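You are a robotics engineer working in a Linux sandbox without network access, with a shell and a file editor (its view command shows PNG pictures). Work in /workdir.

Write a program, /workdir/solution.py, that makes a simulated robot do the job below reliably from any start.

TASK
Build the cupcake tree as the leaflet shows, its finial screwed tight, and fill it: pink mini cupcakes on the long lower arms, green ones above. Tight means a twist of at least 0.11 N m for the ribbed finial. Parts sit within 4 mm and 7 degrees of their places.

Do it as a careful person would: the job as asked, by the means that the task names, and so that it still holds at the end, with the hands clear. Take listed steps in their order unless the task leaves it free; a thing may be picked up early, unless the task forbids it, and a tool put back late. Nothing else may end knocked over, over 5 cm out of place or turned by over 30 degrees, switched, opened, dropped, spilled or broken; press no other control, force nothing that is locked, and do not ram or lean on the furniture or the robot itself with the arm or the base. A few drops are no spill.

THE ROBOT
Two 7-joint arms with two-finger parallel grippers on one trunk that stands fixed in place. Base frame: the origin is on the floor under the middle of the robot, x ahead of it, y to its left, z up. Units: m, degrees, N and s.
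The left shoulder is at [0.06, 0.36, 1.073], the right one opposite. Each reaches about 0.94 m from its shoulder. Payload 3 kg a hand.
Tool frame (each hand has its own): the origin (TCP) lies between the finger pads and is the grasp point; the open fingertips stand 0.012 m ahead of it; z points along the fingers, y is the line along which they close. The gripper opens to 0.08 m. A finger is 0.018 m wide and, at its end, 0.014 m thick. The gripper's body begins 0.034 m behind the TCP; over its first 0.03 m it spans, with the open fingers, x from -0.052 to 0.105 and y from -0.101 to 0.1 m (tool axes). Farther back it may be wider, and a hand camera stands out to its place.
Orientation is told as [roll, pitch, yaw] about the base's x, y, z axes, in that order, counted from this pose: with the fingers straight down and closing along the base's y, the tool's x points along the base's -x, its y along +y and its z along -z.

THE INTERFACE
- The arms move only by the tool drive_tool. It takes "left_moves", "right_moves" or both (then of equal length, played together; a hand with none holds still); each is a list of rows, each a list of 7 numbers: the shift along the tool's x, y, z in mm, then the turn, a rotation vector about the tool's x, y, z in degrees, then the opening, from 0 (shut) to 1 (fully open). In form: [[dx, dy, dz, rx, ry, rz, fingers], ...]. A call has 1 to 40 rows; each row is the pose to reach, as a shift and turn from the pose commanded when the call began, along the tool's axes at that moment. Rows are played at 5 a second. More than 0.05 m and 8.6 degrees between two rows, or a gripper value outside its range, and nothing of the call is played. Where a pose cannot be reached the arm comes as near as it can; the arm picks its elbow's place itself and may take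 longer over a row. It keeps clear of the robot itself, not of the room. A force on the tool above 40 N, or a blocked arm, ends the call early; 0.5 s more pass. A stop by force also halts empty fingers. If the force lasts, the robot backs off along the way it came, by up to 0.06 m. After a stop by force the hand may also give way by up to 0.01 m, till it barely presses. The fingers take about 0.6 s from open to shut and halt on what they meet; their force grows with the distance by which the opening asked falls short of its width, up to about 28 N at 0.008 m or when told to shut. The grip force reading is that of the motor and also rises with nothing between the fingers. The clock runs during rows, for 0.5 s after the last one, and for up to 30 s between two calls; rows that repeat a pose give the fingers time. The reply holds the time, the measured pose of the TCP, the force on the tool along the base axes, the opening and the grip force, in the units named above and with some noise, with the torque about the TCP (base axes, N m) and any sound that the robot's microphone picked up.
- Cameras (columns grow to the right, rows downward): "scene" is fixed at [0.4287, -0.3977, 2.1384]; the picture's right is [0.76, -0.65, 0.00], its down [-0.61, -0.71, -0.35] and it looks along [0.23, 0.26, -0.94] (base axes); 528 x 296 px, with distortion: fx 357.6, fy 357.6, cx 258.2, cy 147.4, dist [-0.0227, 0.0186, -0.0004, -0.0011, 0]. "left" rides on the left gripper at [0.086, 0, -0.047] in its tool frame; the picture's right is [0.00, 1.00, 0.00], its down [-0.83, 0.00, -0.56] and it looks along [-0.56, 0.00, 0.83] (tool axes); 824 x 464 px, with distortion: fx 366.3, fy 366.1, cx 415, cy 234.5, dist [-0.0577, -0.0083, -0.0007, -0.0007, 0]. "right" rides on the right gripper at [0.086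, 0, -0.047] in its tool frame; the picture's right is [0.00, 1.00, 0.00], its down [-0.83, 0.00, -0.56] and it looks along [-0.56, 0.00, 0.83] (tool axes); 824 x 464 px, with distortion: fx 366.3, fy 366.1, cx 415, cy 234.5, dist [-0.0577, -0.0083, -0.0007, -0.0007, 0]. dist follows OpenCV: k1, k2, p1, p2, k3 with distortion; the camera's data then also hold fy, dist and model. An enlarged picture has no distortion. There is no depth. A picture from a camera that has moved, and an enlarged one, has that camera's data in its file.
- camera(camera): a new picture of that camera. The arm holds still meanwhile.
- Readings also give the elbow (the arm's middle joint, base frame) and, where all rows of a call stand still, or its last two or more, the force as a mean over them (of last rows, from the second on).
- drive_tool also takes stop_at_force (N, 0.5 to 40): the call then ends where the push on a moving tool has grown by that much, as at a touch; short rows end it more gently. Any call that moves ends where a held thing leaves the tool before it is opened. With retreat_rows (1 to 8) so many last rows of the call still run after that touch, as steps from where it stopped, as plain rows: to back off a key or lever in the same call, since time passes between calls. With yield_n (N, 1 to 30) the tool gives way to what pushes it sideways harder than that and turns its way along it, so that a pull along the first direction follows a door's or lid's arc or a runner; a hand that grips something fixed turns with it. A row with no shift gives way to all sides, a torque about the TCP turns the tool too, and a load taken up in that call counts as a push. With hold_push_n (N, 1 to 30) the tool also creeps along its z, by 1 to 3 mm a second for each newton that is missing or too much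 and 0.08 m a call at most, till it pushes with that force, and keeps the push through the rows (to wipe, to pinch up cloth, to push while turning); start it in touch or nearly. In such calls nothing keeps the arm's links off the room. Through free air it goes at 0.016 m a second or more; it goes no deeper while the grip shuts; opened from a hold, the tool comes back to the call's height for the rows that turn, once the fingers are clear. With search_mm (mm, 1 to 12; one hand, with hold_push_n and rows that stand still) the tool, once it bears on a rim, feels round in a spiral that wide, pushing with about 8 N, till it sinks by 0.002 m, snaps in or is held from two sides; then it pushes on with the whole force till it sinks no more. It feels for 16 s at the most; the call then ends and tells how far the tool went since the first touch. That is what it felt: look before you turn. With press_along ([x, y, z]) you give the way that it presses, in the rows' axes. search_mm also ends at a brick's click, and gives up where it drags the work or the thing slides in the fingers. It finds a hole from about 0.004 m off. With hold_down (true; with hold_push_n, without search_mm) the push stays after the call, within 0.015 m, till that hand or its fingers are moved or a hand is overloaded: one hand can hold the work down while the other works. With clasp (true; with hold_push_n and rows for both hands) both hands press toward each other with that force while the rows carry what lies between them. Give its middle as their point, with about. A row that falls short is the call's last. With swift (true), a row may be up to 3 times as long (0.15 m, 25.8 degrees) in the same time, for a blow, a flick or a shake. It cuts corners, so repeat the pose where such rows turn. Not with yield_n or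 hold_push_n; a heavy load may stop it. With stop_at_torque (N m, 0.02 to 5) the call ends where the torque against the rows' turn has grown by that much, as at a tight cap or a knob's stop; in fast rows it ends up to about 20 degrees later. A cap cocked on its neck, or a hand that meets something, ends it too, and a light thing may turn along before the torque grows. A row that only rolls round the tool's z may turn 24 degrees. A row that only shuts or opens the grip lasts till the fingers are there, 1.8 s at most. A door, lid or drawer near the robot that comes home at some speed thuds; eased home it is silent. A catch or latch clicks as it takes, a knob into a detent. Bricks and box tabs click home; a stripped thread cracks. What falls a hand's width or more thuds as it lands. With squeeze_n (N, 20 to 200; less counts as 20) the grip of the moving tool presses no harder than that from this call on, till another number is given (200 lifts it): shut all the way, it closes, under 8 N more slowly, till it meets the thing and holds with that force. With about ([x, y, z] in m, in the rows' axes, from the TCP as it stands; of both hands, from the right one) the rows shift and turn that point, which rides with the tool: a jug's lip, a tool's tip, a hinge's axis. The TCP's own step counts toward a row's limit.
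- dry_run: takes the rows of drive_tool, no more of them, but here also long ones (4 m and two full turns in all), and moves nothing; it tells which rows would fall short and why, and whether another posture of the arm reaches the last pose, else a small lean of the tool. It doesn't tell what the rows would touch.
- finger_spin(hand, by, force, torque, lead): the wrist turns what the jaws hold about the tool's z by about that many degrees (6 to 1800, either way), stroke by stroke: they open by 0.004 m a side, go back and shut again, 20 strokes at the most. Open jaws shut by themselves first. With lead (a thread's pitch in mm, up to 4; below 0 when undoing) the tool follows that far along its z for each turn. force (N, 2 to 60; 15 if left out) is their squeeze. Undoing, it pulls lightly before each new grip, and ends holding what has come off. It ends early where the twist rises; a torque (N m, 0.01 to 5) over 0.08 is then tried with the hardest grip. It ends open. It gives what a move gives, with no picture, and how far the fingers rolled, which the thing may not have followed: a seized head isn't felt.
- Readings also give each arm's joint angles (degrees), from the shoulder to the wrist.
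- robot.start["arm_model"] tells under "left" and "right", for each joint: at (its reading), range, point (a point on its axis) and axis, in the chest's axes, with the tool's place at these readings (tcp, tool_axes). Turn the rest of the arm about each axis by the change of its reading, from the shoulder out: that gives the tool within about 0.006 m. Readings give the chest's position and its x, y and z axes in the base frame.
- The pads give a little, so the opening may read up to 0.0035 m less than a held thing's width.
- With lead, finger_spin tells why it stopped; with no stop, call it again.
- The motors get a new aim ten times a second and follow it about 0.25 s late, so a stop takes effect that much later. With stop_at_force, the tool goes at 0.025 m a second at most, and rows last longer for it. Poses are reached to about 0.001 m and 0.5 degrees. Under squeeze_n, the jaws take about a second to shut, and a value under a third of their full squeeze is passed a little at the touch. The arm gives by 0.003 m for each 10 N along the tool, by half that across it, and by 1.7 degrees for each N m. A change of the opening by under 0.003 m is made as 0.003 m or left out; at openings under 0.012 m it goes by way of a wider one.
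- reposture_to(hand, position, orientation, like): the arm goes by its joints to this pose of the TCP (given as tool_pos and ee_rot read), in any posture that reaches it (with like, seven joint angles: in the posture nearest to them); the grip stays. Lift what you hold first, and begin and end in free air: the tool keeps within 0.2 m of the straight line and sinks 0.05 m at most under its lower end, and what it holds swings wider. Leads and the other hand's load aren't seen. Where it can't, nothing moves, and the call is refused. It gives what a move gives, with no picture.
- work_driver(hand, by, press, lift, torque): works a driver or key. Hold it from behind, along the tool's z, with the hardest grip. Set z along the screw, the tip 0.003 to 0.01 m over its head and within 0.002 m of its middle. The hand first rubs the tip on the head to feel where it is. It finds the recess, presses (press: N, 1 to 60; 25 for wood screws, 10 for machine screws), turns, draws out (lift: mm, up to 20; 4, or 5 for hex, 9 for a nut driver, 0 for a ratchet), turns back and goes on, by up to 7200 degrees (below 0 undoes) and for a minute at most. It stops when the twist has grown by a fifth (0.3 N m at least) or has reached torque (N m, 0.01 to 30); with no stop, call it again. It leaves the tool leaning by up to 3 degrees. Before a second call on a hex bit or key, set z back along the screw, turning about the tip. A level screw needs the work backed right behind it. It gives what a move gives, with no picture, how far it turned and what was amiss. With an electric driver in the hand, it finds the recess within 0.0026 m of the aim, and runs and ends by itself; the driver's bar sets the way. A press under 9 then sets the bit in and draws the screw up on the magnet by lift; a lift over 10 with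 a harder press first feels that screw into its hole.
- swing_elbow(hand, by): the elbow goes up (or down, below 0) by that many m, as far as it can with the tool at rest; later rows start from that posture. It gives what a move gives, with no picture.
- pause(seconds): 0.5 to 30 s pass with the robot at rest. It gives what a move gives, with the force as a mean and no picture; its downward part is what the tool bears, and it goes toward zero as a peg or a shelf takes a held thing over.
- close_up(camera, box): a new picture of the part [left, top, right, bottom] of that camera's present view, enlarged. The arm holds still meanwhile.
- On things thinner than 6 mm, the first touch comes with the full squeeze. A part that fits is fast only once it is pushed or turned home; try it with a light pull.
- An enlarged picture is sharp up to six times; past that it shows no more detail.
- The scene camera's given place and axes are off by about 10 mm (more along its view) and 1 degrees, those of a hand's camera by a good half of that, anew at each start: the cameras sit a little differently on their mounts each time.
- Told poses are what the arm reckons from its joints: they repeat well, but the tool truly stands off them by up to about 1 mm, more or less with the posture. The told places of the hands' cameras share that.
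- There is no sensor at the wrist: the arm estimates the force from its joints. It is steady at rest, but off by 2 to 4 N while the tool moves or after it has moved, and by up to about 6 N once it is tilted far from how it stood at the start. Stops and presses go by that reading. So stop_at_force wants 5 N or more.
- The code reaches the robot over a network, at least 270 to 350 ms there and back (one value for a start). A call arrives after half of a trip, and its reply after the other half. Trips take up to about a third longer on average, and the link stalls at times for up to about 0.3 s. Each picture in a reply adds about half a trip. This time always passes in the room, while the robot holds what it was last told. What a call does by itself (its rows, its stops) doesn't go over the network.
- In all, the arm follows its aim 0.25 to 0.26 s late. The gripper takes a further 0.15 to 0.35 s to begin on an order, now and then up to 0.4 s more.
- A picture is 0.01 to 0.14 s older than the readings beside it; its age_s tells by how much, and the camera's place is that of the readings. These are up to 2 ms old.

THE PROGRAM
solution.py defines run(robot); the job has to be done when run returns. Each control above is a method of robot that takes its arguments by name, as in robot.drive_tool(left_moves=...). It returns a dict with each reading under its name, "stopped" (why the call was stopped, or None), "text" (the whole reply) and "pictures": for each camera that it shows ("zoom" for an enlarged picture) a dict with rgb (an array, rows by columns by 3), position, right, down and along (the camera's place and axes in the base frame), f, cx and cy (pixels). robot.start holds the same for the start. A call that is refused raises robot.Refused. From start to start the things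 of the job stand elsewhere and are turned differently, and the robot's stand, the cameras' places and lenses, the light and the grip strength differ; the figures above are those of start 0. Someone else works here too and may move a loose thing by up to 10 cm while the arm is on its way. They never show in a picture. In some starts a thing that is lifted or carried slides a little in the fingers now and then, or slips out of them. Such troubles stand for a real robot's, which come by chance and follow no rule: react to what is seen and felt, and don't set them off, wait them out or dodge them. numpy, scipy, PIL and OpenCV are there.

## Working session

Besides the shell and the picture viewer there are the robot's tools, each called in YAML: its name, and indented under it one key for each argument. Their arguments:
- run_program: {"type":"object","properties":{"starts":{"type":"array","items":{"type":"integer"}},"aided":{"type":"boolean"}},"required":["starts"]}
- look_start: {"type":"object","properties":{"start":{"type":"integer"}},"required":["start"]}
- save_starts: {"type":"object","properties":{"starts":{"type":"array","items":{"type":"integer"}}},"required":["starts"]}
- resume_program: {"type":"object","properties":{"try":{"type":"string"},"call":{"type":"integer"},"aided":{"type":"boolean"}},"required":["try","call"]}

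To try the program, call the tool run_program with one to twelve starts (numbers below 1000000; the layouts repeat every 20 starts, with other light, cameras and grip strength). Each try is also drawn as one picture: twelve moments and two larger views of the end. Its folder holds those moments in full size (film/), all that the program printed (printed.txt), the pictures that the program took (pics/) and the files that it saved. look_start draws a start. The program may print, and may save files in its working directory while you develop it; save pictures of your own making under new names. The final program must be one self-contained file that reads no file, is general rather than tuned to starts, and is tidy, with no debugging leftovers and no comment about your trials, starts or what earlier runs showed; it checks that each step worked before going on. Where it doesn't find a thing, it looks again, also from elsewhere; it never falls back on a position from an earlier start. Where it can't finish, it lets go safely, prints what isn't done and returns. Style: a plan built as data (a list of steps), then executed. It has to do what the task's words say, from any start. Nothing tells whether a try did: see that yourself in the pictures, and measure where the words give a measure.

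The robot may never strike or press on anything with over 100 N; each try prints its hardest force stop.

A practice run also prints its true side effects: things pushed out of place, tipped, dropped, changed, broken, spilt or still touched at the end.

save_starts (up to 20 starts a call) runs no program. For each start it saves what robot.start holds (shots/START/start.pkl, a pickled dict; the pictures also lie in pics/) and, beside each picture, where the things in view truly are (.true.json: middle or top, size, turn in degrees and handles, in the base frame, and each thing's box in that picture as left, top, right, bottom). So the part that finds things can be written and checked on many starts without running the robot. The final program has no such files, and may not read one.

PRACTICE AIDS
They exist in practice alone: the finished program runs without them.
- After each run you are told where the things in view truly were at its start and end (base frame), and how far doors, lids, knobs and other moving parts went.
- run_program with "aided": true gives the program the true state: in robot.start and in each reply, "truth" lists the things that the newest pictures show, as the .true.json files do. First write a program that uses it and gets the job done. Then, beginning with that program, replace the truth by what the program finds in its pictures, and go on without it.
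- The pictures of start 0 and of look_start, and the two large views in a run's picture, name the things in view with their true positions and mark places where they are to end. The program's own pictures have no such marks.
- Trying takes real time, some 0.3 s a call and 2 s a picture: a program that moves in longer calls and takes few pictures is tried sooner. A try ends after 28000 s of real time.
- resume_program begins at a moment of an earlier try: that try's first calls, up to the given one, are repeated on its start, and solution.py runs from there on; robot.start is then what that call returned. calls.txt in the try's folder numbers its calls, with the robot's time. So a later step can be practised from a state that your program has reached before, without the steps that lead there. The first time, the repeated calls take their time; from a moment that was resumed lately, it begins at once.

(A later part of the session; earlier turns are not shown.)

View /workdir/pics/g.png

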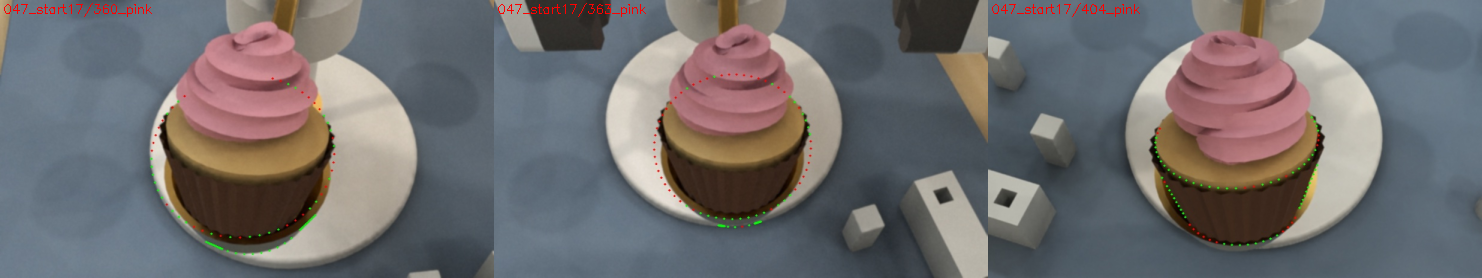

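```bash
cd /workdir; wc -l src/*; cat src/a_shapes.py
```

```text
  362 src/a_shapes.py
  331 src/b_vision.py
  171 src/c_hand.py
  280 src/d_room.py
  390 src/e_job.py
 1534 total
"""Builds the cupcake tree, screws its finial tight and fills it with cupcakes.

Parts are found by fitting their edges and colours to the pictures of the hand cameras, which are
calibrated first. Hands, grips and routes are chosen for reach and clearance. PLAN lists the steps.

Poses are 4x4 matrices in the base frame. A hand's frame has its origin at the TCP, z from the
fingers up to the wrist, y along the jaws' travel and the camera on the side of -x.
"""
from contextlib import suppress
from copy import copy
from dataclasses import dataclass
from itertools import dropwhile, permutations, product
from typing import NamedTuple

import cv2
import numpy as np
from numpy.linalg import inv, norm
from scipy.optimize import least_squares
from scipy.spatial import ConvexHull, cKDTree
from scipy.spatial.transform import Rotation

MM, DEGREE = 0.001, np.pi / 180
UP = np.array([0.0, 0.0, 1.0])


class Trouble(Exception):
    """Something did not turn out as planned."""


class Missing(Trouble):
    def __init__(self, part):
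        super().__init__(f"a {part.kind.name} is not where it should be")
        self.part = part


# ---------------------------------------------------------------- poses

def frame(x=0.0, y=0.0, z=0.0, yaw=0.0, pitch=0.0):
    c, s, cp, sp = (f(a * DEGREE) for a in (yaw, pitch) for f in (np.cos, np.sin))
    return np.array([[c * cp, -s, c * sp, x], [s * cp, c, s * sp, y], [-sp, 0, cp, z], [0, 0, 0, 1]])


def motion(steps):
    """The poses for rows of a shift and a rotation vector."""
    steps = np.asarray(steps, float)
    poses = np.zeros(steps.shape[:-1] + (4, 4))
    poses[..., :3, :3] = Rotation.from_rotvec(steps[..., 3:]).as_matrix()
    poses[..., :3, 3], poses[..., 3, 3] = steps[..., :3], 1
    return poses


def step_of(pose):
    return np.r_[pose[:3, 3], Rotation.from_matrix(pose[:3, :3]).as_rotvec()]


def spread(x, y, z, roll, pitch, yaw):
    """How far a pose may be off, from mm and degrees."""
    return np.array([x * MM, y * MM, z * MM, roll * DEGREE, pitch * DEGREE, yaw * DEGREE])


def turned(pose, vectors):
    return vectors @ np.swapaxes(pose[..., :3, :3], -1, -2)


def carried(pose, points):
    return turned(pose, points) + pose[..., None, :3, 3] if np.ndim(points) > 1 else (pose @ [*points, 1])[..., :3]


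def raised(poses, heights):
    lift = np.zeros_like(poses)
    lift[..., 2, 3] = 1
    return poses + np.multiply.outer(heights, lift)


def heading(poses):
    return np.arctan2(-poses[..., 0, 1], poses[..., 1, 1]) / DEGREE


def tilt(poses):
    return np.arccos(np.clip(poses[..., 2, 2], -1, 1)) / DEGREE


def gap(pose, other):
    """How far two poses are apart; a degree counts as a millimetre."""
    return norm(step_of(inv(pose) @ other) / spread(1, 1, 1, 1, 1, 1)) * MM


def upright(pose, point=(0, 0, 0)):
    """The pose stood up straight about a point of it."""
    return frame(*carried(pose, point), yaw=heading(pose)) @ frame(*-np.array(point))


def wrapped(angle, period=360):
    return (angle + period / 2) % period - period / 2


def unit(vectors):
    return vectors / (norm(vectors, axis=-1, keepdims=True) + 1e-12)


# ---------------------------------------------------------------- the kit (shapes are given in mm)

# An edge point is a row: place, tangent, the normals of its two faces, and when it shows.
NEVER, OUTLINE, VALLEY, RIDGE = range(4)


def ring(radius, z, count=12, x=0, phase=0):
    angles = phase * DEGREE + np.linspace(0, 2 * np.pi, count, endpoint=False)
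    return np.c_[x + radius * np.cos(angles), radius * np.sin(angles), np.full(count, z)]


def hexagon(width, z):
    return ring(width / np.sqrt(3), z, 6, phase=30)


def edge_rows(places, tangents, normal, other_normal, shows):
    columns = np.broadcast_arrays(places * MM, unit(tangents), unit(normal), unit(other_normal))
    return np.c_[np.hstack(columns), np.full(len(places), shows)]


def lathe(*profile, x=0):
    """The rings of a round body from its profile of (radius, height, shows), from the top down."""
    rows = []
    for (r0, z0, _), (r, z, shows), (r1, z1, _) in zip(profile, profile[1:], profile[2:]):
        out = ring(1, 0, int(np.clip(3 * r, 16, 72)))
        rows.append(edge_rows(r * out + (x, 0, z), np.cross(UP, out), (z0 - z) * out + (r - r0) * UP,
                              (z - z1) * out + (r1 - r) * UP, shows))
    return np.vstack(rows)


def line(start, end, normal, other_normal, shows, spacing):
    shares = np.linspace(0.15, 0.85, max(3, int(norm(end - start) / spacing)))[:, None]
    return edge_rows(start + shares * (end - start), end - start, normal, other_normal, shows)


def solid(corners, shows, spacing):
    """The edges of the convex body with these corners."""
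    hull = ConvexHull(corners)
    normals = hull.equations[:, :3]
    return np.vstack([line(*hull.points[np.delete(hull.simplices[i], k)], normals[i], normals[j], shows, spacing)
                      for i, neighbours in enumerate(hull.neighbors) for k, j in enumerate(neighbours)
                      if i < j and normals[i] @ normals[j] < 0.999])


def flanks(radius, z, other_radius, other_z, spacing):
    """The outlines of a cone's side."""
    edges = solid(np.vstack([ring(radius, z, 36), ring(other_radius, other_z, 36)]), OUTLINE, spacing)
    return edges[abs(edges[:, 5]) > 0.5]


def block(xs, ys, zs):
    return np.array([(x, y, z) for x in xs for y in ys for z in zs], float)


def hole(corners):
    return np.vstack([line(a, b, UP, UP, RIDGE, 1.6) for a, b in zip(corners, np.roll(corners, 1, axis=0))])


def grips(point, yaws, pitches):
    return np.array([frame(*np.array(point) * MM, yaw, pitch) for pitch in pitches for yaw in yaws])


@dataclass(eq=False)
class Kind:
    name: str
    edges: np.ndarray
    colours: list       # (colour, whether it is there, points); the first is the one to look for
    mark: tuple         # the point that cameras aim at
    size: float         # the radius of a close-up
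    symmetry: float     # the turn after which it fits its seat again
    grips: np.ndarray   # the hand's poses in the part's frame
    opening: float      # the jaws' width before gripping
    width: float        # and while they hold it
    rest: float = 0.0   # the origin's height over the mat, in the kit
    sunk: float = 0.0   # its lowest point that shows when it stands
    hover: float = 0.055  # the lift that frees it, and from where the hand sees it
    soft: bool = False
    more_grips: np.ndarray = None  # a wider choice, for a part that has fallen or been moved
    holder: tuple = None  # the radius and height of what it stands on in the kit
    tilts: tuple = ()   # how it may be pitched when it has fallen
    certain: tuple = (0.35, 0.85)  # how well edges and colours must agree where it is searched for
    underside: list = ()  # the colours that show when its top is turned away
    clear: float = 0.8  # how well its edges agree, standing, when no other pose need be tried

    def __post_init__(self):
        self.mark = np.array(self.mark) * MM
        self.colours, self.underside = ([(colour, there, np.vstack(points) * MM) for colour, there, *points in side]
                                        for side in (self.colours, self.underside))
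        _, chosen = np.unique(np.round(self.edges[:, :3] / 0.007), axis=0, return_index=True)
        self.hull = self.edges[chosen, :3]

    @property
    def rolls(self):
        return self.symmetry < 30

    def upsets(self, pose):
        """Guesses and spans for a part that was taken to have this pose, but may have turned or tipped."""
        if not self.tilts:
            return [(pose, spread(7, 7, 1, 0.3, 0.3, self.symmetry / 2))]
        pivot = self.mark if tilt(pose) > TOPPLED else self.colours[0][2].mean(0)
        guesses = [frame(*carried(pose, pivot), heading(pose) + turn, pitch) @ frame(*-pivot)
                   for pitch in self.tilts for turn in (range(0, 360, 30) if self.rolls and pitch else [0])]
        guesses = [raised(guess, carried(pose - guess, self.mark)[2]) for guess in guesses]
        return [(guesses[0], spread(9, 9, 12, 1, 1, 8))] + [(guess, spread(8, 9, 12, 14, 10, 8)) for guess in guesses]

    def gripped(self, grip):
        """The kind as the camera sees it past the fingers that hold it."""
        def shows(points):
            x, y, z = carried(inv(grip), points[:, :3]).T
            return (x < -0.009) | (z < -0.014) | (abs(y) < self.width / 2 - 0.002)

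        seen = copy(self)
        seen.edges, seen.sunk = self.edges[shows(self.edges)], -np.inf
        seen.edges[:, :2] *= SQUEEZED if self.soft else 1
        seen.colours = [(colour, there, points[shows(points)]) for colour, there, points in self.colours
                        if shows(points).any()]
        return seen


AXIS = (0, 0, NEVER)
POCKET_RADIUS, HUB_HEIGHT, CUP_FLOOR = 21, 80, 11.2
SQUEEZED = 0.96  # how wide a soft part is between the jaws
TOPPLED = 40     # the tilt from which a round part lies on its side

FOOT = Kind(
    "foot",
    np.vstack([lathe((0, 40, NEVER), (19, 40, RIDGE), (19, 10, VALLEY), (75, 9, OUTLINE), (75, 0, OUTLINE), AXIS),
               hole(hexagon(16.6, 40))]),
    [("brass", True, ring(14, 40)), ("pale", True, ring(48, 10, 24), ring(68, 10, 24)),
     ("pale", False, ring(86, 5, 24))],
    mark=(0, 0, 40), size=0.03, symmetry=60, grips=grips((0, 0, 30), range(0, 360, 10), (0, -8, -14)),
    opening=0.06, width=0.037)

POST = Kind(
    "post",
    np.vstack([solid(np.vstack([hexagon(16, 34), hexagon(16, 185), hexagon(10, 192)]), RIDGE, 5),
               solid(np.vstack([hexagon(16, 0), hexagon(16, 20)]), OUTLINE, 2),
               lathe((0, 34, NEVER), (14, 34, RIDGE), (14, 28, OUTLINE), (0, 28, NEVER)),
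               lathe((0, 208, NEVER), (3, 208, OUTLINE), (4, 206.5, OUTLINE), (4, 192, NEVER))]),
    [("brass", True, ring(12, 33)), ("brass", False, ring(22, 30)), ("pale", True, ring(18, 25)),
     ("brass", False, block([0], [0], range(50, 150, 10)))],
    mark=(0, 0, 30), size=0.2, symmetry=60, grips=grips((0, 0, 182), range(30, 390, 60), (0, -8, -15)),
    opening=0.036, width=0.016, rest=0.004, sunk=0.028, holder=(22, 28), certain=(0.45, 0.5))

POCKETS = [frame(yaw=yaw) @ frame(x=POCKET_RADIUS) for yaw in (0, 120, 240)]
HUB = Kind(
    "hub",
    np.vstack([lathe((0, 80, NEVER), (29, 80, RIDGE), (29, 54, NEVER), (13, 40, NEVER), (13, 0, NEVER), AXIS),
               hole(hexagon(16.6, 80))]
              + [hole(carried(pocket, ring(8.4 / np.sqrt(2), 80, 4, phase=45))) for pocket in POCKETS]),
    [("pale", True, ring(14, 80), ring(27, 80)), ("pale", False, ring(38, 80, 24))],
    mark=(0, 0, 80), size=0.036, symmetry=120, grips=grips((0, 0, 79), range(0, 360, 5), (0,)),
    opening=0.074, width=0.0565, holder=(7, 22))


def arm_kind(name, length, hold, leans, hover):
    """An arm: its origin is where the peg meets the bar, and the cup lies along x."""
    bar, peg = (solid(block((-4, end), (-4, 4), heights), OUTLINE, 2)
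                for end, heights in ((length - 22, (0, 8)), (4, (-24, 0))))
    edges = np.vstack([
        lathe((0, CUP_FLOOR, NEVER), (17.5, CUP_FLOOR, VALLEY), (21.5, 20.3, RIDGE), (23.6, 20.3, RIDGE),
              (19.5, 8, NEVER), (0, 8, NEVER), x=length),
        bar[abs(bar[:, 3]) > 0.5], peg[abs(peg[:, 5]) > 0.5],
        *(line(*block([x], (-3.8, 3.8), [z]), np.array([-1, 0, -0.2]), facing * UP, shows, 0.6)
          for x, z, facing, shows in ((length - 20.3, 8, 1, VALLEY), (-3.8, 7.8, 1, RIDGE), (-4, 0.2, 1, VALLEY),
                                      (-3.8, -23.8, -1, RIDGE)))])
    along = range(2, length - 26, 3)
    colours = [("brass", True, ring(8, 15, x=length), ring(19, 19, x=length)),
               ("brass", False, ring(31, 20, x=length, phase=15)), ("brass", False, block((-15, -19, -23), [0], [6])),
               ("brass", True, block(along, [0], [6])), ("brass", True, block(along[:4], [0], [6])),
               ("brass", False, block(along[:5], (-11, 11), [6]))]
    return Kind(name, edges, colours, mark=(length, 0, 20.3), size=0.035, symmetry=360,
                grips=np.r_[grips(hold, [0], leans), grips(hold, [180], -np.array(leans))],
                more_grips=grips(np.subtract(hold, (0, 0, 2)), (0, 180), range(-35, 36, 5)),
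                opening=0.018, width=0.0072, rest=0.03, hover=hover, tilts=(8, 22, 36, 50),
                certain=(0.48, 0.85))


LONG_ARM = arm_kind("long arm", 90, (48, 0, 12.5), (0, 5), hover=0.055)
SHORT_ARM = arm_kind("short arm", 50, (13.5, 0, 14.5), (0, -10), hover=0.08)

FINIAL = Kind(
    "finial",
    lathe((0, 36, NEVER), (10, 36, RIDGE), (14.7, 31, RIDGE), (14.7, 17, RIDGE), (8, 12, NEVER), (8, 8, NEVER),
          (13, 4.1, OUTLINE), (13, 0, OUTLINE), AXIS),
    [("brass", True, ring(5, 36), ring(11, 30), ring(9, 16)), ("brass", False, ring(24, 24))],
    mark=(0, 0, 22), size=0.026, symmetry=15, grips=grips((0, 0, 27), range(0, 360, 15), (0,)),
    more_grips=grips((0, 0, 25), range(0, 360, 15), range(-30, 31, 10)), opening=0.046, width=0.028,
    tilts=(0, 90, 136), clear=0.65)


def cupcake_kind(colour):
    edges = np.vstack([lathe((0, 49, NEVER), (4, 49, NEVER), (8, 43, NEVER), (21, 23.5, VALLEY), (22.6, 23.5, NEVER),
                             (16.3, 0, OUTLINE), AXIS),
                       lathe((22.4, 30, NEVER), (22.4, 22.3, VALLEY), (0, 16, NEVER)),
                       lathe(AXIS, (14, 39, NEVER), AXIS), flanks(22.6, 22.3, 16.3, 0, 2)])
    colours = [(colour, True, ring(5, 42), ring(13, 31)), (colour, False, ring(26, 30))]
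    return Kind(colour + " cupcake", edges, colours, mark=(0, 0, 24), size=0.032, symmetry=5,
                grips=grips((0, 0, 24.5), range(0, 360, 5), (0, 8, -8, 15)), opening=0.056, width=0.0427, soft=True,
                more_grips=grips((0, 0, 25.5), range(0, 360, 10), range(-24, 25, 8)), tilts=(0, 30, 74, 107, 130),
                underside=[("paper", True, ring(5, 3), ring(12, 9)), ("paper", False, ring(30, 14))],
                certain=(0.42, 0.85), clear=0.65)


PINK, GREEN = cupcake_kind("pink"), cupcake_kind("green")


class Step(NamedTuple):
    """Parts of one kind go onto the parts that an earlier step has placed."""
    name: str
    kind: Kind
    base: str           # the earlier step
    seats: list         # the parts' poses in the frame of each base
    depth: float        # the way down from the first touch to the seat
    stop: float = 0.0   # where the hand stops on that way; from there the part slides or is screwed down
    screw: bool = False


POCKET_SEATS = [frame(yaw=yaw) @ frame(POCKET_RADIUS * MM, 0, HUB_HEIGHT * MM) for yaw in (0, 120, 240)]
PLAN = [
    Step("foot", FOOT, None, [frame()], depth=0.002),
    Step("post", POST, "foot", [frame(z=0.012)], depth=0.028),
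    Step("lower hub", HUB, "post", [frame(z=0.034)], depth=0.174, stop=0.068),
    Step("long arms", LONG_ARM, "lower hub", POCKET_SEATS, depth=0.024),
    Step("upper hub", HUB, "lower hub", [frame(z=HUB_HEIGHT * MM, yaw=60)], depth=0.094),
    Step("short arms", SHORT_ARM, "upper hub", POCKET_SEATS, depth=0.024),
    Step("finial", FINIAL, "upper hub", [frame(z=HUB_HEIGHT * MM)], depth=0.014, stop=0.01, screw=True),
    Step("pink cupcakes", PINK, "long arms", [frame(0.09, 0, CUP_FLOOR * MM)], depth=0.01),
    Step("green cupcakes", GREEN, "short arms", [frame(0.05, 0, CUP_FLOOR * MM)], depth=0.01),
]
KIT = {FOOT: 1, HUB: 2, PINK: 3, GREEN: 3, LONG_ARM: 3, SHORT_ARM: 3, POST: 1, FINIAL: 1}
THREAD_PITCH_MM, FINIAL_TORQUE = 1.25, 0.18
APPROACH = 0.012  # how far over its first touch a part is carried


def lacking(kind, parts):
    return KIT[kind] - sum(part.kind is kind for part in parts)


@dataclass(eq=False)
class Part:
    kind: Kind
    pose: np.ndarray
    seat: tuple = None   # (the step's name, the seat's number) once it is on the tree

    @property
    def mark(self):
        return carried(self.pose, self.kind.mark)

    @property
    def points(self):
        return carried(self.pose, self.kind.hull)

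    @property
    def lies(self):
        """Whether it has rolled onto its side."""
        return self.kind.rolls and tilt(self.pose) > TOPPLED

    def overlaps(self, other):
        return np.mean(cKDTree(other.points).query(self.points)[0] < 0.006) > 0.2
```

```bash
cd /workdir; cat src/b_vision.py
```

```text
# ---------------------------------------------------------------- pictures

# Colours as (log red/green, log blue/green), counted from white.
MAT_TINT = np.array([-0.14, 0.15])
PALETTE = [("mat", *MAT_TINT), ("pale", 0.0, 0.0), ("pale", 0.04, -0.08), ("pink", 0.39, 0.11),
           ("green", -0.19, -0.46), ("wood", 0.13, -0.26), ("wood", 0.19, -0.36), ("paper", 0.32, -0.17),
           ("brass", 0.22, -0.62), ("brass", 0.08, -0.5), ("brass", 0.0, -0.36), ("brass", 0.4, -1.0)]
BLUR_STEP = 1.5
FARTHEST = 0.93  # how far ahead a part can be reached


def tints(image):
    logs = np.log(image + 2)
    return logs[..., [0, 2]] - logs[..., [1]]


def white_of(picture):
    """The camera's colour cast, from the mat as the bluest thing in view."""
    tint = tints(cv2.blur(picture["rgb"].astype(np.float32), (7, 7))).reshape(-1, 2)
    blueness = tint[:, 1] - tint[:, 0]
    return np.median(tint[blueness > np.quantile(blueness, 0.97) - 0.1], axis=0) - MAT_TINT


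def told_pose(picture):
    pose = np.eye(4)
    pose[:3, :3] = Rotation.from_matrix(np.c_[picture["right"], picture["down"], picture["along"]]).as_matrix()
    pose[:3, 3] = picture["position"]
    return pose


class Lens:
    def __init__(self, picture, pose):
        self.pose = pose
        self.size = np.array(picture["rgb"].shape[1::-1])
        self.focal = np.array([picture["f"], picture.get("fy") or picture["f"]])
        self.middle = np.array([picture["cx"], picture["cy"]])
        self.dist = np.zeros(5) if picture.get("dist") is None else np.array(picture["dist"], float)

    def project(self, points):
        local = (points - self.pose[:3, 3]) @ self.pose[:3, :3]
        x, y = np.moveaxis(local[..., :2] / np.maximum(local[..., 2:], 0.005), -1, 0)
        k1, k2, p1, p2, k3 = self.dist
        r2 = np.minimum(x * x + y * y, 2.5)
        gain = 1 + r2 * (k1 + r2 * (k2 + r2 * k3)) + 2 * (p1 * y + p2 * x)
        return np.stack([x * gain + p2 * r2, y * gain + p1 * r2], -1) * self.focal + self.middle

    def on_plane(self, pixels, heights):
        flat = (np.asarray(pixels, float) - self.middle) / self.focal
        flat = cv2.undistortPoints(flat[:, None], np.eye(3), self.dist)[:, 0]
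        rays = turned(self.pose, np.c_[flat, np.ones(len(flat))])
        return self.pose[:3, 3] + rays * ((heights - self.pose[2, 3]) / np.minimum(rays[:, 2], -0.05))[:, None]

    def inside(self, pixels, border=3):
        return ((pixels > border) & (pixels < self.size - 1 - border)).all(-1)

    def scale(self, point):
        """Pixels to the metre at that point."""
        return self.focal[0] / max(0.02, (point - self.pose[:3, 3]) @ self.pose[:3, 2])

    def apart(self, pixels, point):
        """How far beside the point the pixels' rays pass."""
        return norm(pixels - self.project(point), axis=-1) / self.scale(point)


def evolve(rate, trials, random):
    """The best row of numbers that grows from these trials; rate takes trials and the round's number."""
    for level in range(8):
        best = trials[np.argsort(-rate(trials, level))[:40]]
        one, two, three = best[random.integers(len(best), size=(3, 400))]
        trials = np.r_[best, one + 0.6 * (two - three) + random.normal(0, 0.12 * 0.6 ** level, one.shape)]
    return best[0]


class Fit(NamedTuple):
    pose: np.ndarray
    edges: float     # the share of the edge points in view that lie on an edge of the picture
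    colours: float   # how well the colours agree, from 0 to 1
    points: int = 0  # how many edge points are in view

    @property
    def good(self):
        return self.edges > 0.35 and self.colours > 0.5

    def beats(self, other, lead):
        return self.good and (not other.good or self.edges * np.sqrt(self.points / other.points) > other.edges + lead)


class View(Lens):
    """A picture in which parts are searched for and measured."""

    def __init__(self, picture, fix, white):
        self.told = told_pose(picture)
        super().__init__(picture, self.told @ fix)
        self.random = np.random.default_rng(0)
        self.image = cv2.GaussianBlur(picture["rgb"].astype(np.float32), (0, 0), 1.0)
        tint = tints(self.image) - white.astype(np.float32)
        nearest = np.argmin([(tint[..., 0] - red) ** 2 + (tint[..., 1] - blue) ** 2 for _, red, blue in PALETTE], 0)
        names = np.array([entry[0] for entry in PALETTE])
        self.masks = {name: (names == name)[nearest] for name in names}
        dx, dy = (cv2.Sobel(self.image, -1, *order) / 8 for order in ((1, 0), (0, 1)))
        tensor = np.dstack([(dx * dx - dy * dy).sum(2), 2 * (dx * dy).sum(2)])
        tensor /= (dx * dx + dy * dy).sum(2, keepdims=True) + 16
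        self.tensors = [cv2.GaussianBlur(tensor, (0, 0), BLUR_STEP ** level) for level in range(8)]

    def at(self, image, pixels):
        columns, rows = np.moveaxis(np.clip(pixels + 0.5, 0, self.size - 1).astype(int), -1, 0)
        return image[rows, columns]

    def agreement(self, colours, poses):
        """For each of the colours, the share of its points that agree."""
        scores = []
        for colour, there, points in colours:
            pixels = self.project(carried(poses, points))
            scores.append(np.where(self.inside(pixels), self.at(self.masks[colour], pixels) == there, 0.6).mean(-1))
        return 0.03 + 0.97 * np.array(scores)

    def colour_scores(self, kind, poses):
        scores = self.agreement(kind.colours, poses)
        if not kind.underside:
            return scores
        facing = (unit(self.pose[:3, 3] - poses[..., :3, 3]) * poses[..., :3, 2]).sum(-1)
        return np.minimum(np.where(facing > -0.1, scores, 1),
                          np.where(facing < 0.3, self.agreement(kind.underside, poses), 1))

    def showing(self, edges, pose):
        """The edge points that the camera can see."""
        sight = carried(inv(pose), self.pose[:3, 3]) - edges[:, :3]
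        one, other = ((sight * edges[:, k:k + 3]).sum(1) > 0 for k in (6, 9))
        return edges[np.choose(edges[:, 12].astype(int), [one & ~one, one ^ other, one & other, one | other])]

    def trace(self, edges, poses):
        """Where the edge points fall in the picture, and the directions across them."""
        pixels = self.project(carried(poses, edges[:, :3]))
        along = unit(self.project(carried(poses, edges[:, :3] + 1e-4 * edges[:, 3:6])) - pixels)
        return pixels, along[..., ::-1] * (-1, 1)

    def edge_score(self, edges, poses, blur):
        pixels, across = self.trace(edges, poses)
        tensor = self.tensors[int(np.clip(np.log(blur) / np.log(BLUR_STEP), 0, len(self.tensors) - 1))]
        straight, slanted = np.moveaxis(self.at(tensor, pixels), -1, 0)
        x, y = np.moveaxis(across, -1, 0)
        strength = straight * (x * x - y * y) + 2 * slanted * x * y
        return (np.sqrt(np.maximum(strength, 0)) * self.inside(pixels)).mean(-1)

    def nearest_edges(self, pixels, across, reach):
        """The strongest edge within reach across each point, and its strength."""
        offsets = np.arange(-reach - 2, reach + 3)
        lines = pixels[:, None] + across[:, None] * offsets[:, None]
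        profile = np.mean([cv2.remap(self.image, (lines + side * across[:, None, ::-1] * (-1, 1)).astype(np.float32),
                                     None, cv2.INTER_LINEAR, borderMode=cv2.BORDER_REPLICATE)
                           for side in (-3, -1.5, 0, 1.5, 3)], axis=0)
        slope = norm(profile[:, 2:] - profile[:, :-2], axis=2) / 2
        before, here, after = slope[:, :-2], slope[:, 1:-1], slope[:, 2:]
        offsets = offsets[2:-2]
        peaks = here * (here >= before) * (here >= after)
        best = np.arange(len(pixels)), (peaks * np.exp(-2 * (offsets / reach) ** 2)).argmax(1)
        finer = 0.5 * (before - after)[best] / np.minimum((before + after - 2 * here)[best], -1e-6)
        strength = np.clip((peaks[best] - 1) / 3, 0, 1) * self.inside(pixels)
        return pixels + across * (offsets[best[1]] + np.clip(finer, -1, 1))[:, None], strength

    def locate(self, kind, guess, span, pivot=None):
        """Fits a part that lies within span of the guess, as counted in the pivot's frame."""
        pivot = guess @ frame(*kind.mark) if pivot is None else pivot
        edges = kind.edges[kind.edges[:, 2] >= kind.sunk - 1e-6]
        scale = self.scale(carried(guess, kind.mark))

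        def posed(shares):
            return pivot @ motion(shares * span) @ (inv(pivot) @ guess)

        coarse = self.showing(edges, guess)
        coarse = coarse[self.inside(self.project(carried(guess, coarse[:, :3])), -20)]
        if len(coarse) < 20:
            return Fit(guess, 0.0, 0.0)
        coarse = coarse[self.random.permutation(len(coarse))[:120]]

        def rate(trials, level):
            poses = posed(trials)
            scores = self.edge_score(coarse, poses, 0.2 * span[:3].max() * scale * 0.7 ** level)
            return scores * (0.5 + self.colour_scores(kind, poses).mean(0)) * (1 - 0.02 * (trials ** 2).sum(1))

        trials = self.random.uniform(-1, 1, (1200, 6)) * self.random.uniform(0.2, 1.2, (1200, 1))
        shares = evolve(rate, trials, self.random)
        for reach in (8, 6, 4, 3):
            visible = self.showing(edges, posed(shares))
            if len(visible) < 20:
                return Fit(guess, 0.0, 0.0)
            pixels, across = self.trace(visible, posed(shares))
            targets, strength = self.nearest_edges(pixels, across, reach)

            def misfit(trial):
                return ((self.project(carried(posed(trial), visible[:, :3])) - targets) * across).sum(1)

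            def cost(trial):
                errors = misfit(trial) / (reach / 4)
                return np.r_[strength * np.sign(errors) * np.sqrt(np.log1p(errors ** 2)), 3 * trial]

            shares = least_squares(cost, shares, max_nfev=10).x
        in_view = max(30, self.inside(pixels).sum())
        on_edge = strength @ (abs(misfit(shares)) < max(1.0, 0.25 * MM * scale))
        return Fit(posed(shares), on_edge / in_view, self.colour_scores(kind, posed(shares))[0], in_view)

    def best_fit(self, kind, attempts, pivot=None, lead=0.1):
        """The fit for the first guess and span, unless a later one is better by the lead."""
        best = self.locate(kind, *attempts[0], pivot)
        if best.good and best.edges >= kind.clear and tilt(best.pose) < TOPPLED:
            return best
        for guess, span in attempts[1:]:
            fit = self.locate(kind, guess, span, pivot)
            best = fit if fit.beats(best, lead) else best
        return best

    def shows(self, part):
        """Whether the part is seen where it is thought to be."""
        fit = self.locate(part.kind, part.pose, spread(5, 5, 2, 1, 1, 5))
        return fit.good and fit.colours > 0.7 and norm(carried(fit.pose, part.kind.mark) - part.mark) < 0.005

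    def without(self, parts):
        """The view with the colours of these parts blotted out."""
        blots = np.zeros(self.image.shape[:2], np.uint8)
        for part in parts:
            outline = cv2.convexHull(np.clip(self.project(part.points), -2000, 2000).astype(np.int32))
            cv2.polylines(cv2.fillConvexPoly(blots, outline, 1), [outline], True, 1, 4)
        view = copy(self)
        view.masks = {colour: mask & (blots == 0) for colour, mask in self.masks.items()}
        return view

    def spots(self, colour, heights):
        """A random point at each height that has this colour in the picture."""
        pixels = np.argwhere(self.masks[colour])[:, ::-1]
        if not len(pixels):
            return np.zeros((0, 3))
        return self.on_plane(pixels[self.random.integers(len(pixels), size=len(heights))], heights)

    def search(self, kind, count, floor, floor_span, known=()):
        """Fits of about count parts that stand on the mat where no known part is seen."""
        colour, _, (key, *_) = kind.colours[0]
        heights = floor + kind.rest + key[2] + self.random.uniform(-floor_span, floor_span, 12000)
        places = self.without(known).spots(colour, heights)
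        if not len(places):
            return []
        poses = self.scattered(places, 0) @ frame(*-key)
        marks = self.project(carried(poses, kind.mark))
        scores = self.colour_scores(kind, poses).prod(0) * self.inside(marks, 20)
        span = spread(7, 7, min(25, floor_span / MM), 0.5, 0.5, 8 if kind.symmetry == 360 else kind.symmetry / 2)
        fits = []
        for _ in range(count + 6):
            if scores.max() < 0.01 or len(fits) > count + 1:
                break
            spot = carried(poses[scores.argmax()], kind.mark)
            scores[self.apart(marks, spot) < 0.025] = 0
            guesses = self.scattered(np.tile(spot, (2500, 1)), 0.003) @ frame(*-kind.mark)
            agreement = self.colour_scores(kind, guesses).prod(0)
            if agreement.max() > 0.2:
                fit = self.locate(kind, guesses[agreement.argmax()], span)
                fit = fit._replace(colours=self.colour_scores(kind, fit.pose).prod() ** 0.4)
                fits += [fit] if fit.edges > kind.certain[0] and fit.colours > kind.certain[1] else []
        return fits

    def scattered(self, places, scatter):
        """Upright poses about these places, turned at random."""
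        steps = np.c_[places, np.zeros((len(places), 2)), self.random.uniform(-np.pi, np.pi, len(places))]
        steps[:, :2] += self.random.normal(0, scatter, (len(places), 2))
        return motion(steps)


def take_stock(views, floor, floor_span, known):
    """The standing parts of the kit that the views show besides the known ones."""
    def trust(fit, view):
        mark = carried(fit.pose, kind.mark)
        return fit.edges * fit.colours ** 2 * view.scale(mark) / norm(view.pose[:3, 3] - mark)

    parts = list(known)
    for kind in KIT:
        sightings = [(fit, view) for view in views if lacking(kind, parts)
                     for fit in view.search(kind, lacking(kind, parts), floor, floor_span, parts)]
        for fit, view in sorted(sightings, key=lambda sighting: -trust(*sighting)):
            part = Part(kind, fit.pose)
            if lacking(kind, parts) and not any(view.apart(view.project(other.mark), part.mark) < 0.025
                                                or part.overlaps(other) for other in parts):
                parts.append(part)
    return parts[len(known):]


def find_fallen(views, kind, floor, known):
    """The part of this kind that lies askew, if the colours of all the views together show one."""
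    views, random = [view.without(known) for view in views], np.random.default_rng(0)
    span, pitches = spread(15, 15, 15, 10, 25, 90), [pitch * DEGREE for pitch in kind.tilts if pitch]

    def posed(trials):
        steps = trials * span
        steps[:, 2] = np.clip(steps[:, 2], floor, floor + 0.06)
        steps[:, 4] = np.clip(steps[:, 4], min(pitches), max(pitches))
        poses = motion(steps * (1, 1, 1, 0, 0, 0))
        poses[:, :3, :3] = Rotation.from_euler("xyz", steps[:, 3:]).as_matrix()
        return poses @ frame(*-kind.mark)

    def rate(trials, _=0):
        poses = posed(trials)
        return np.mean([view.colour_scores(kind, poses).prod(0) * view.inside(view.project(carried(poses, kind.mark)))
                        for view in views], 0) / (1 + 0.1 * trials[:, 3] ** 2)

    places = np.vstack([view.spots(colour, floor + random.uniform(0, 0.06, 2000))
                        for view in views for colour, *_ in kind.colours[:1] + kind.underside[:1]])
    places = places[places[:, 0] < FARTHEST]
    if not len(places):
        return []
    angles = random.uniform((-span[3], min(pitches), -np.pi), (span[3], max(pitches), np.pi), (len(places), 3))
    best = evolve(rate, np.c_[places, angles] / span, random)
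    best = evolve(rate, best + random.uniform(-1, 1, (3000, 6)) * (1, 1, 1, 1, 1, 2), random)[None]
    return [Part(kind, pose) for pose in posed(best)[rate(best) > 0.15]]


def adjust_camera(sightings, part):
    """From the told poses of a camera and the part's poses in it: its fix, the part's pose and the misfit."""
    points = part.kind.hull[norm(part.kind.hull - part.kind.mark, axis=1) < 0.04]
    standing = upright(part.pose, part.kind.mark) @ frame(*part.kind.mark)

    def unpack(shares):
        return (motion(shares[:6] * spread(6, 6, 6, 0.6, 0.6, 0.6)),
                standing @ motion(shares[6:] * spread(20, 20, 20, 0.5, 0.5, 20)) @ frame(*-part.kind.mark))

    def misfit(shares):
        fix, pose = unpack(shares)
        pairs = [(carried(inv(told @ fix) @ pose, points), carried(seen, points)) for told, seen in sightings]
        return np.ravel([here[:, :2] * there[:, 2:] / here[:, 2:] - there[:, :2] for here, there in pairs])

    weight = 1 / (0.1 * MM * np.sqrt(len(points)))
    shares = least_squares(lambda trial: np.r_[weight * misfit(trial), trial], np.zeros(12)).x
    return *unpack(shares), np.sqrt(np.mean(misfit(shares) ** 2))
```

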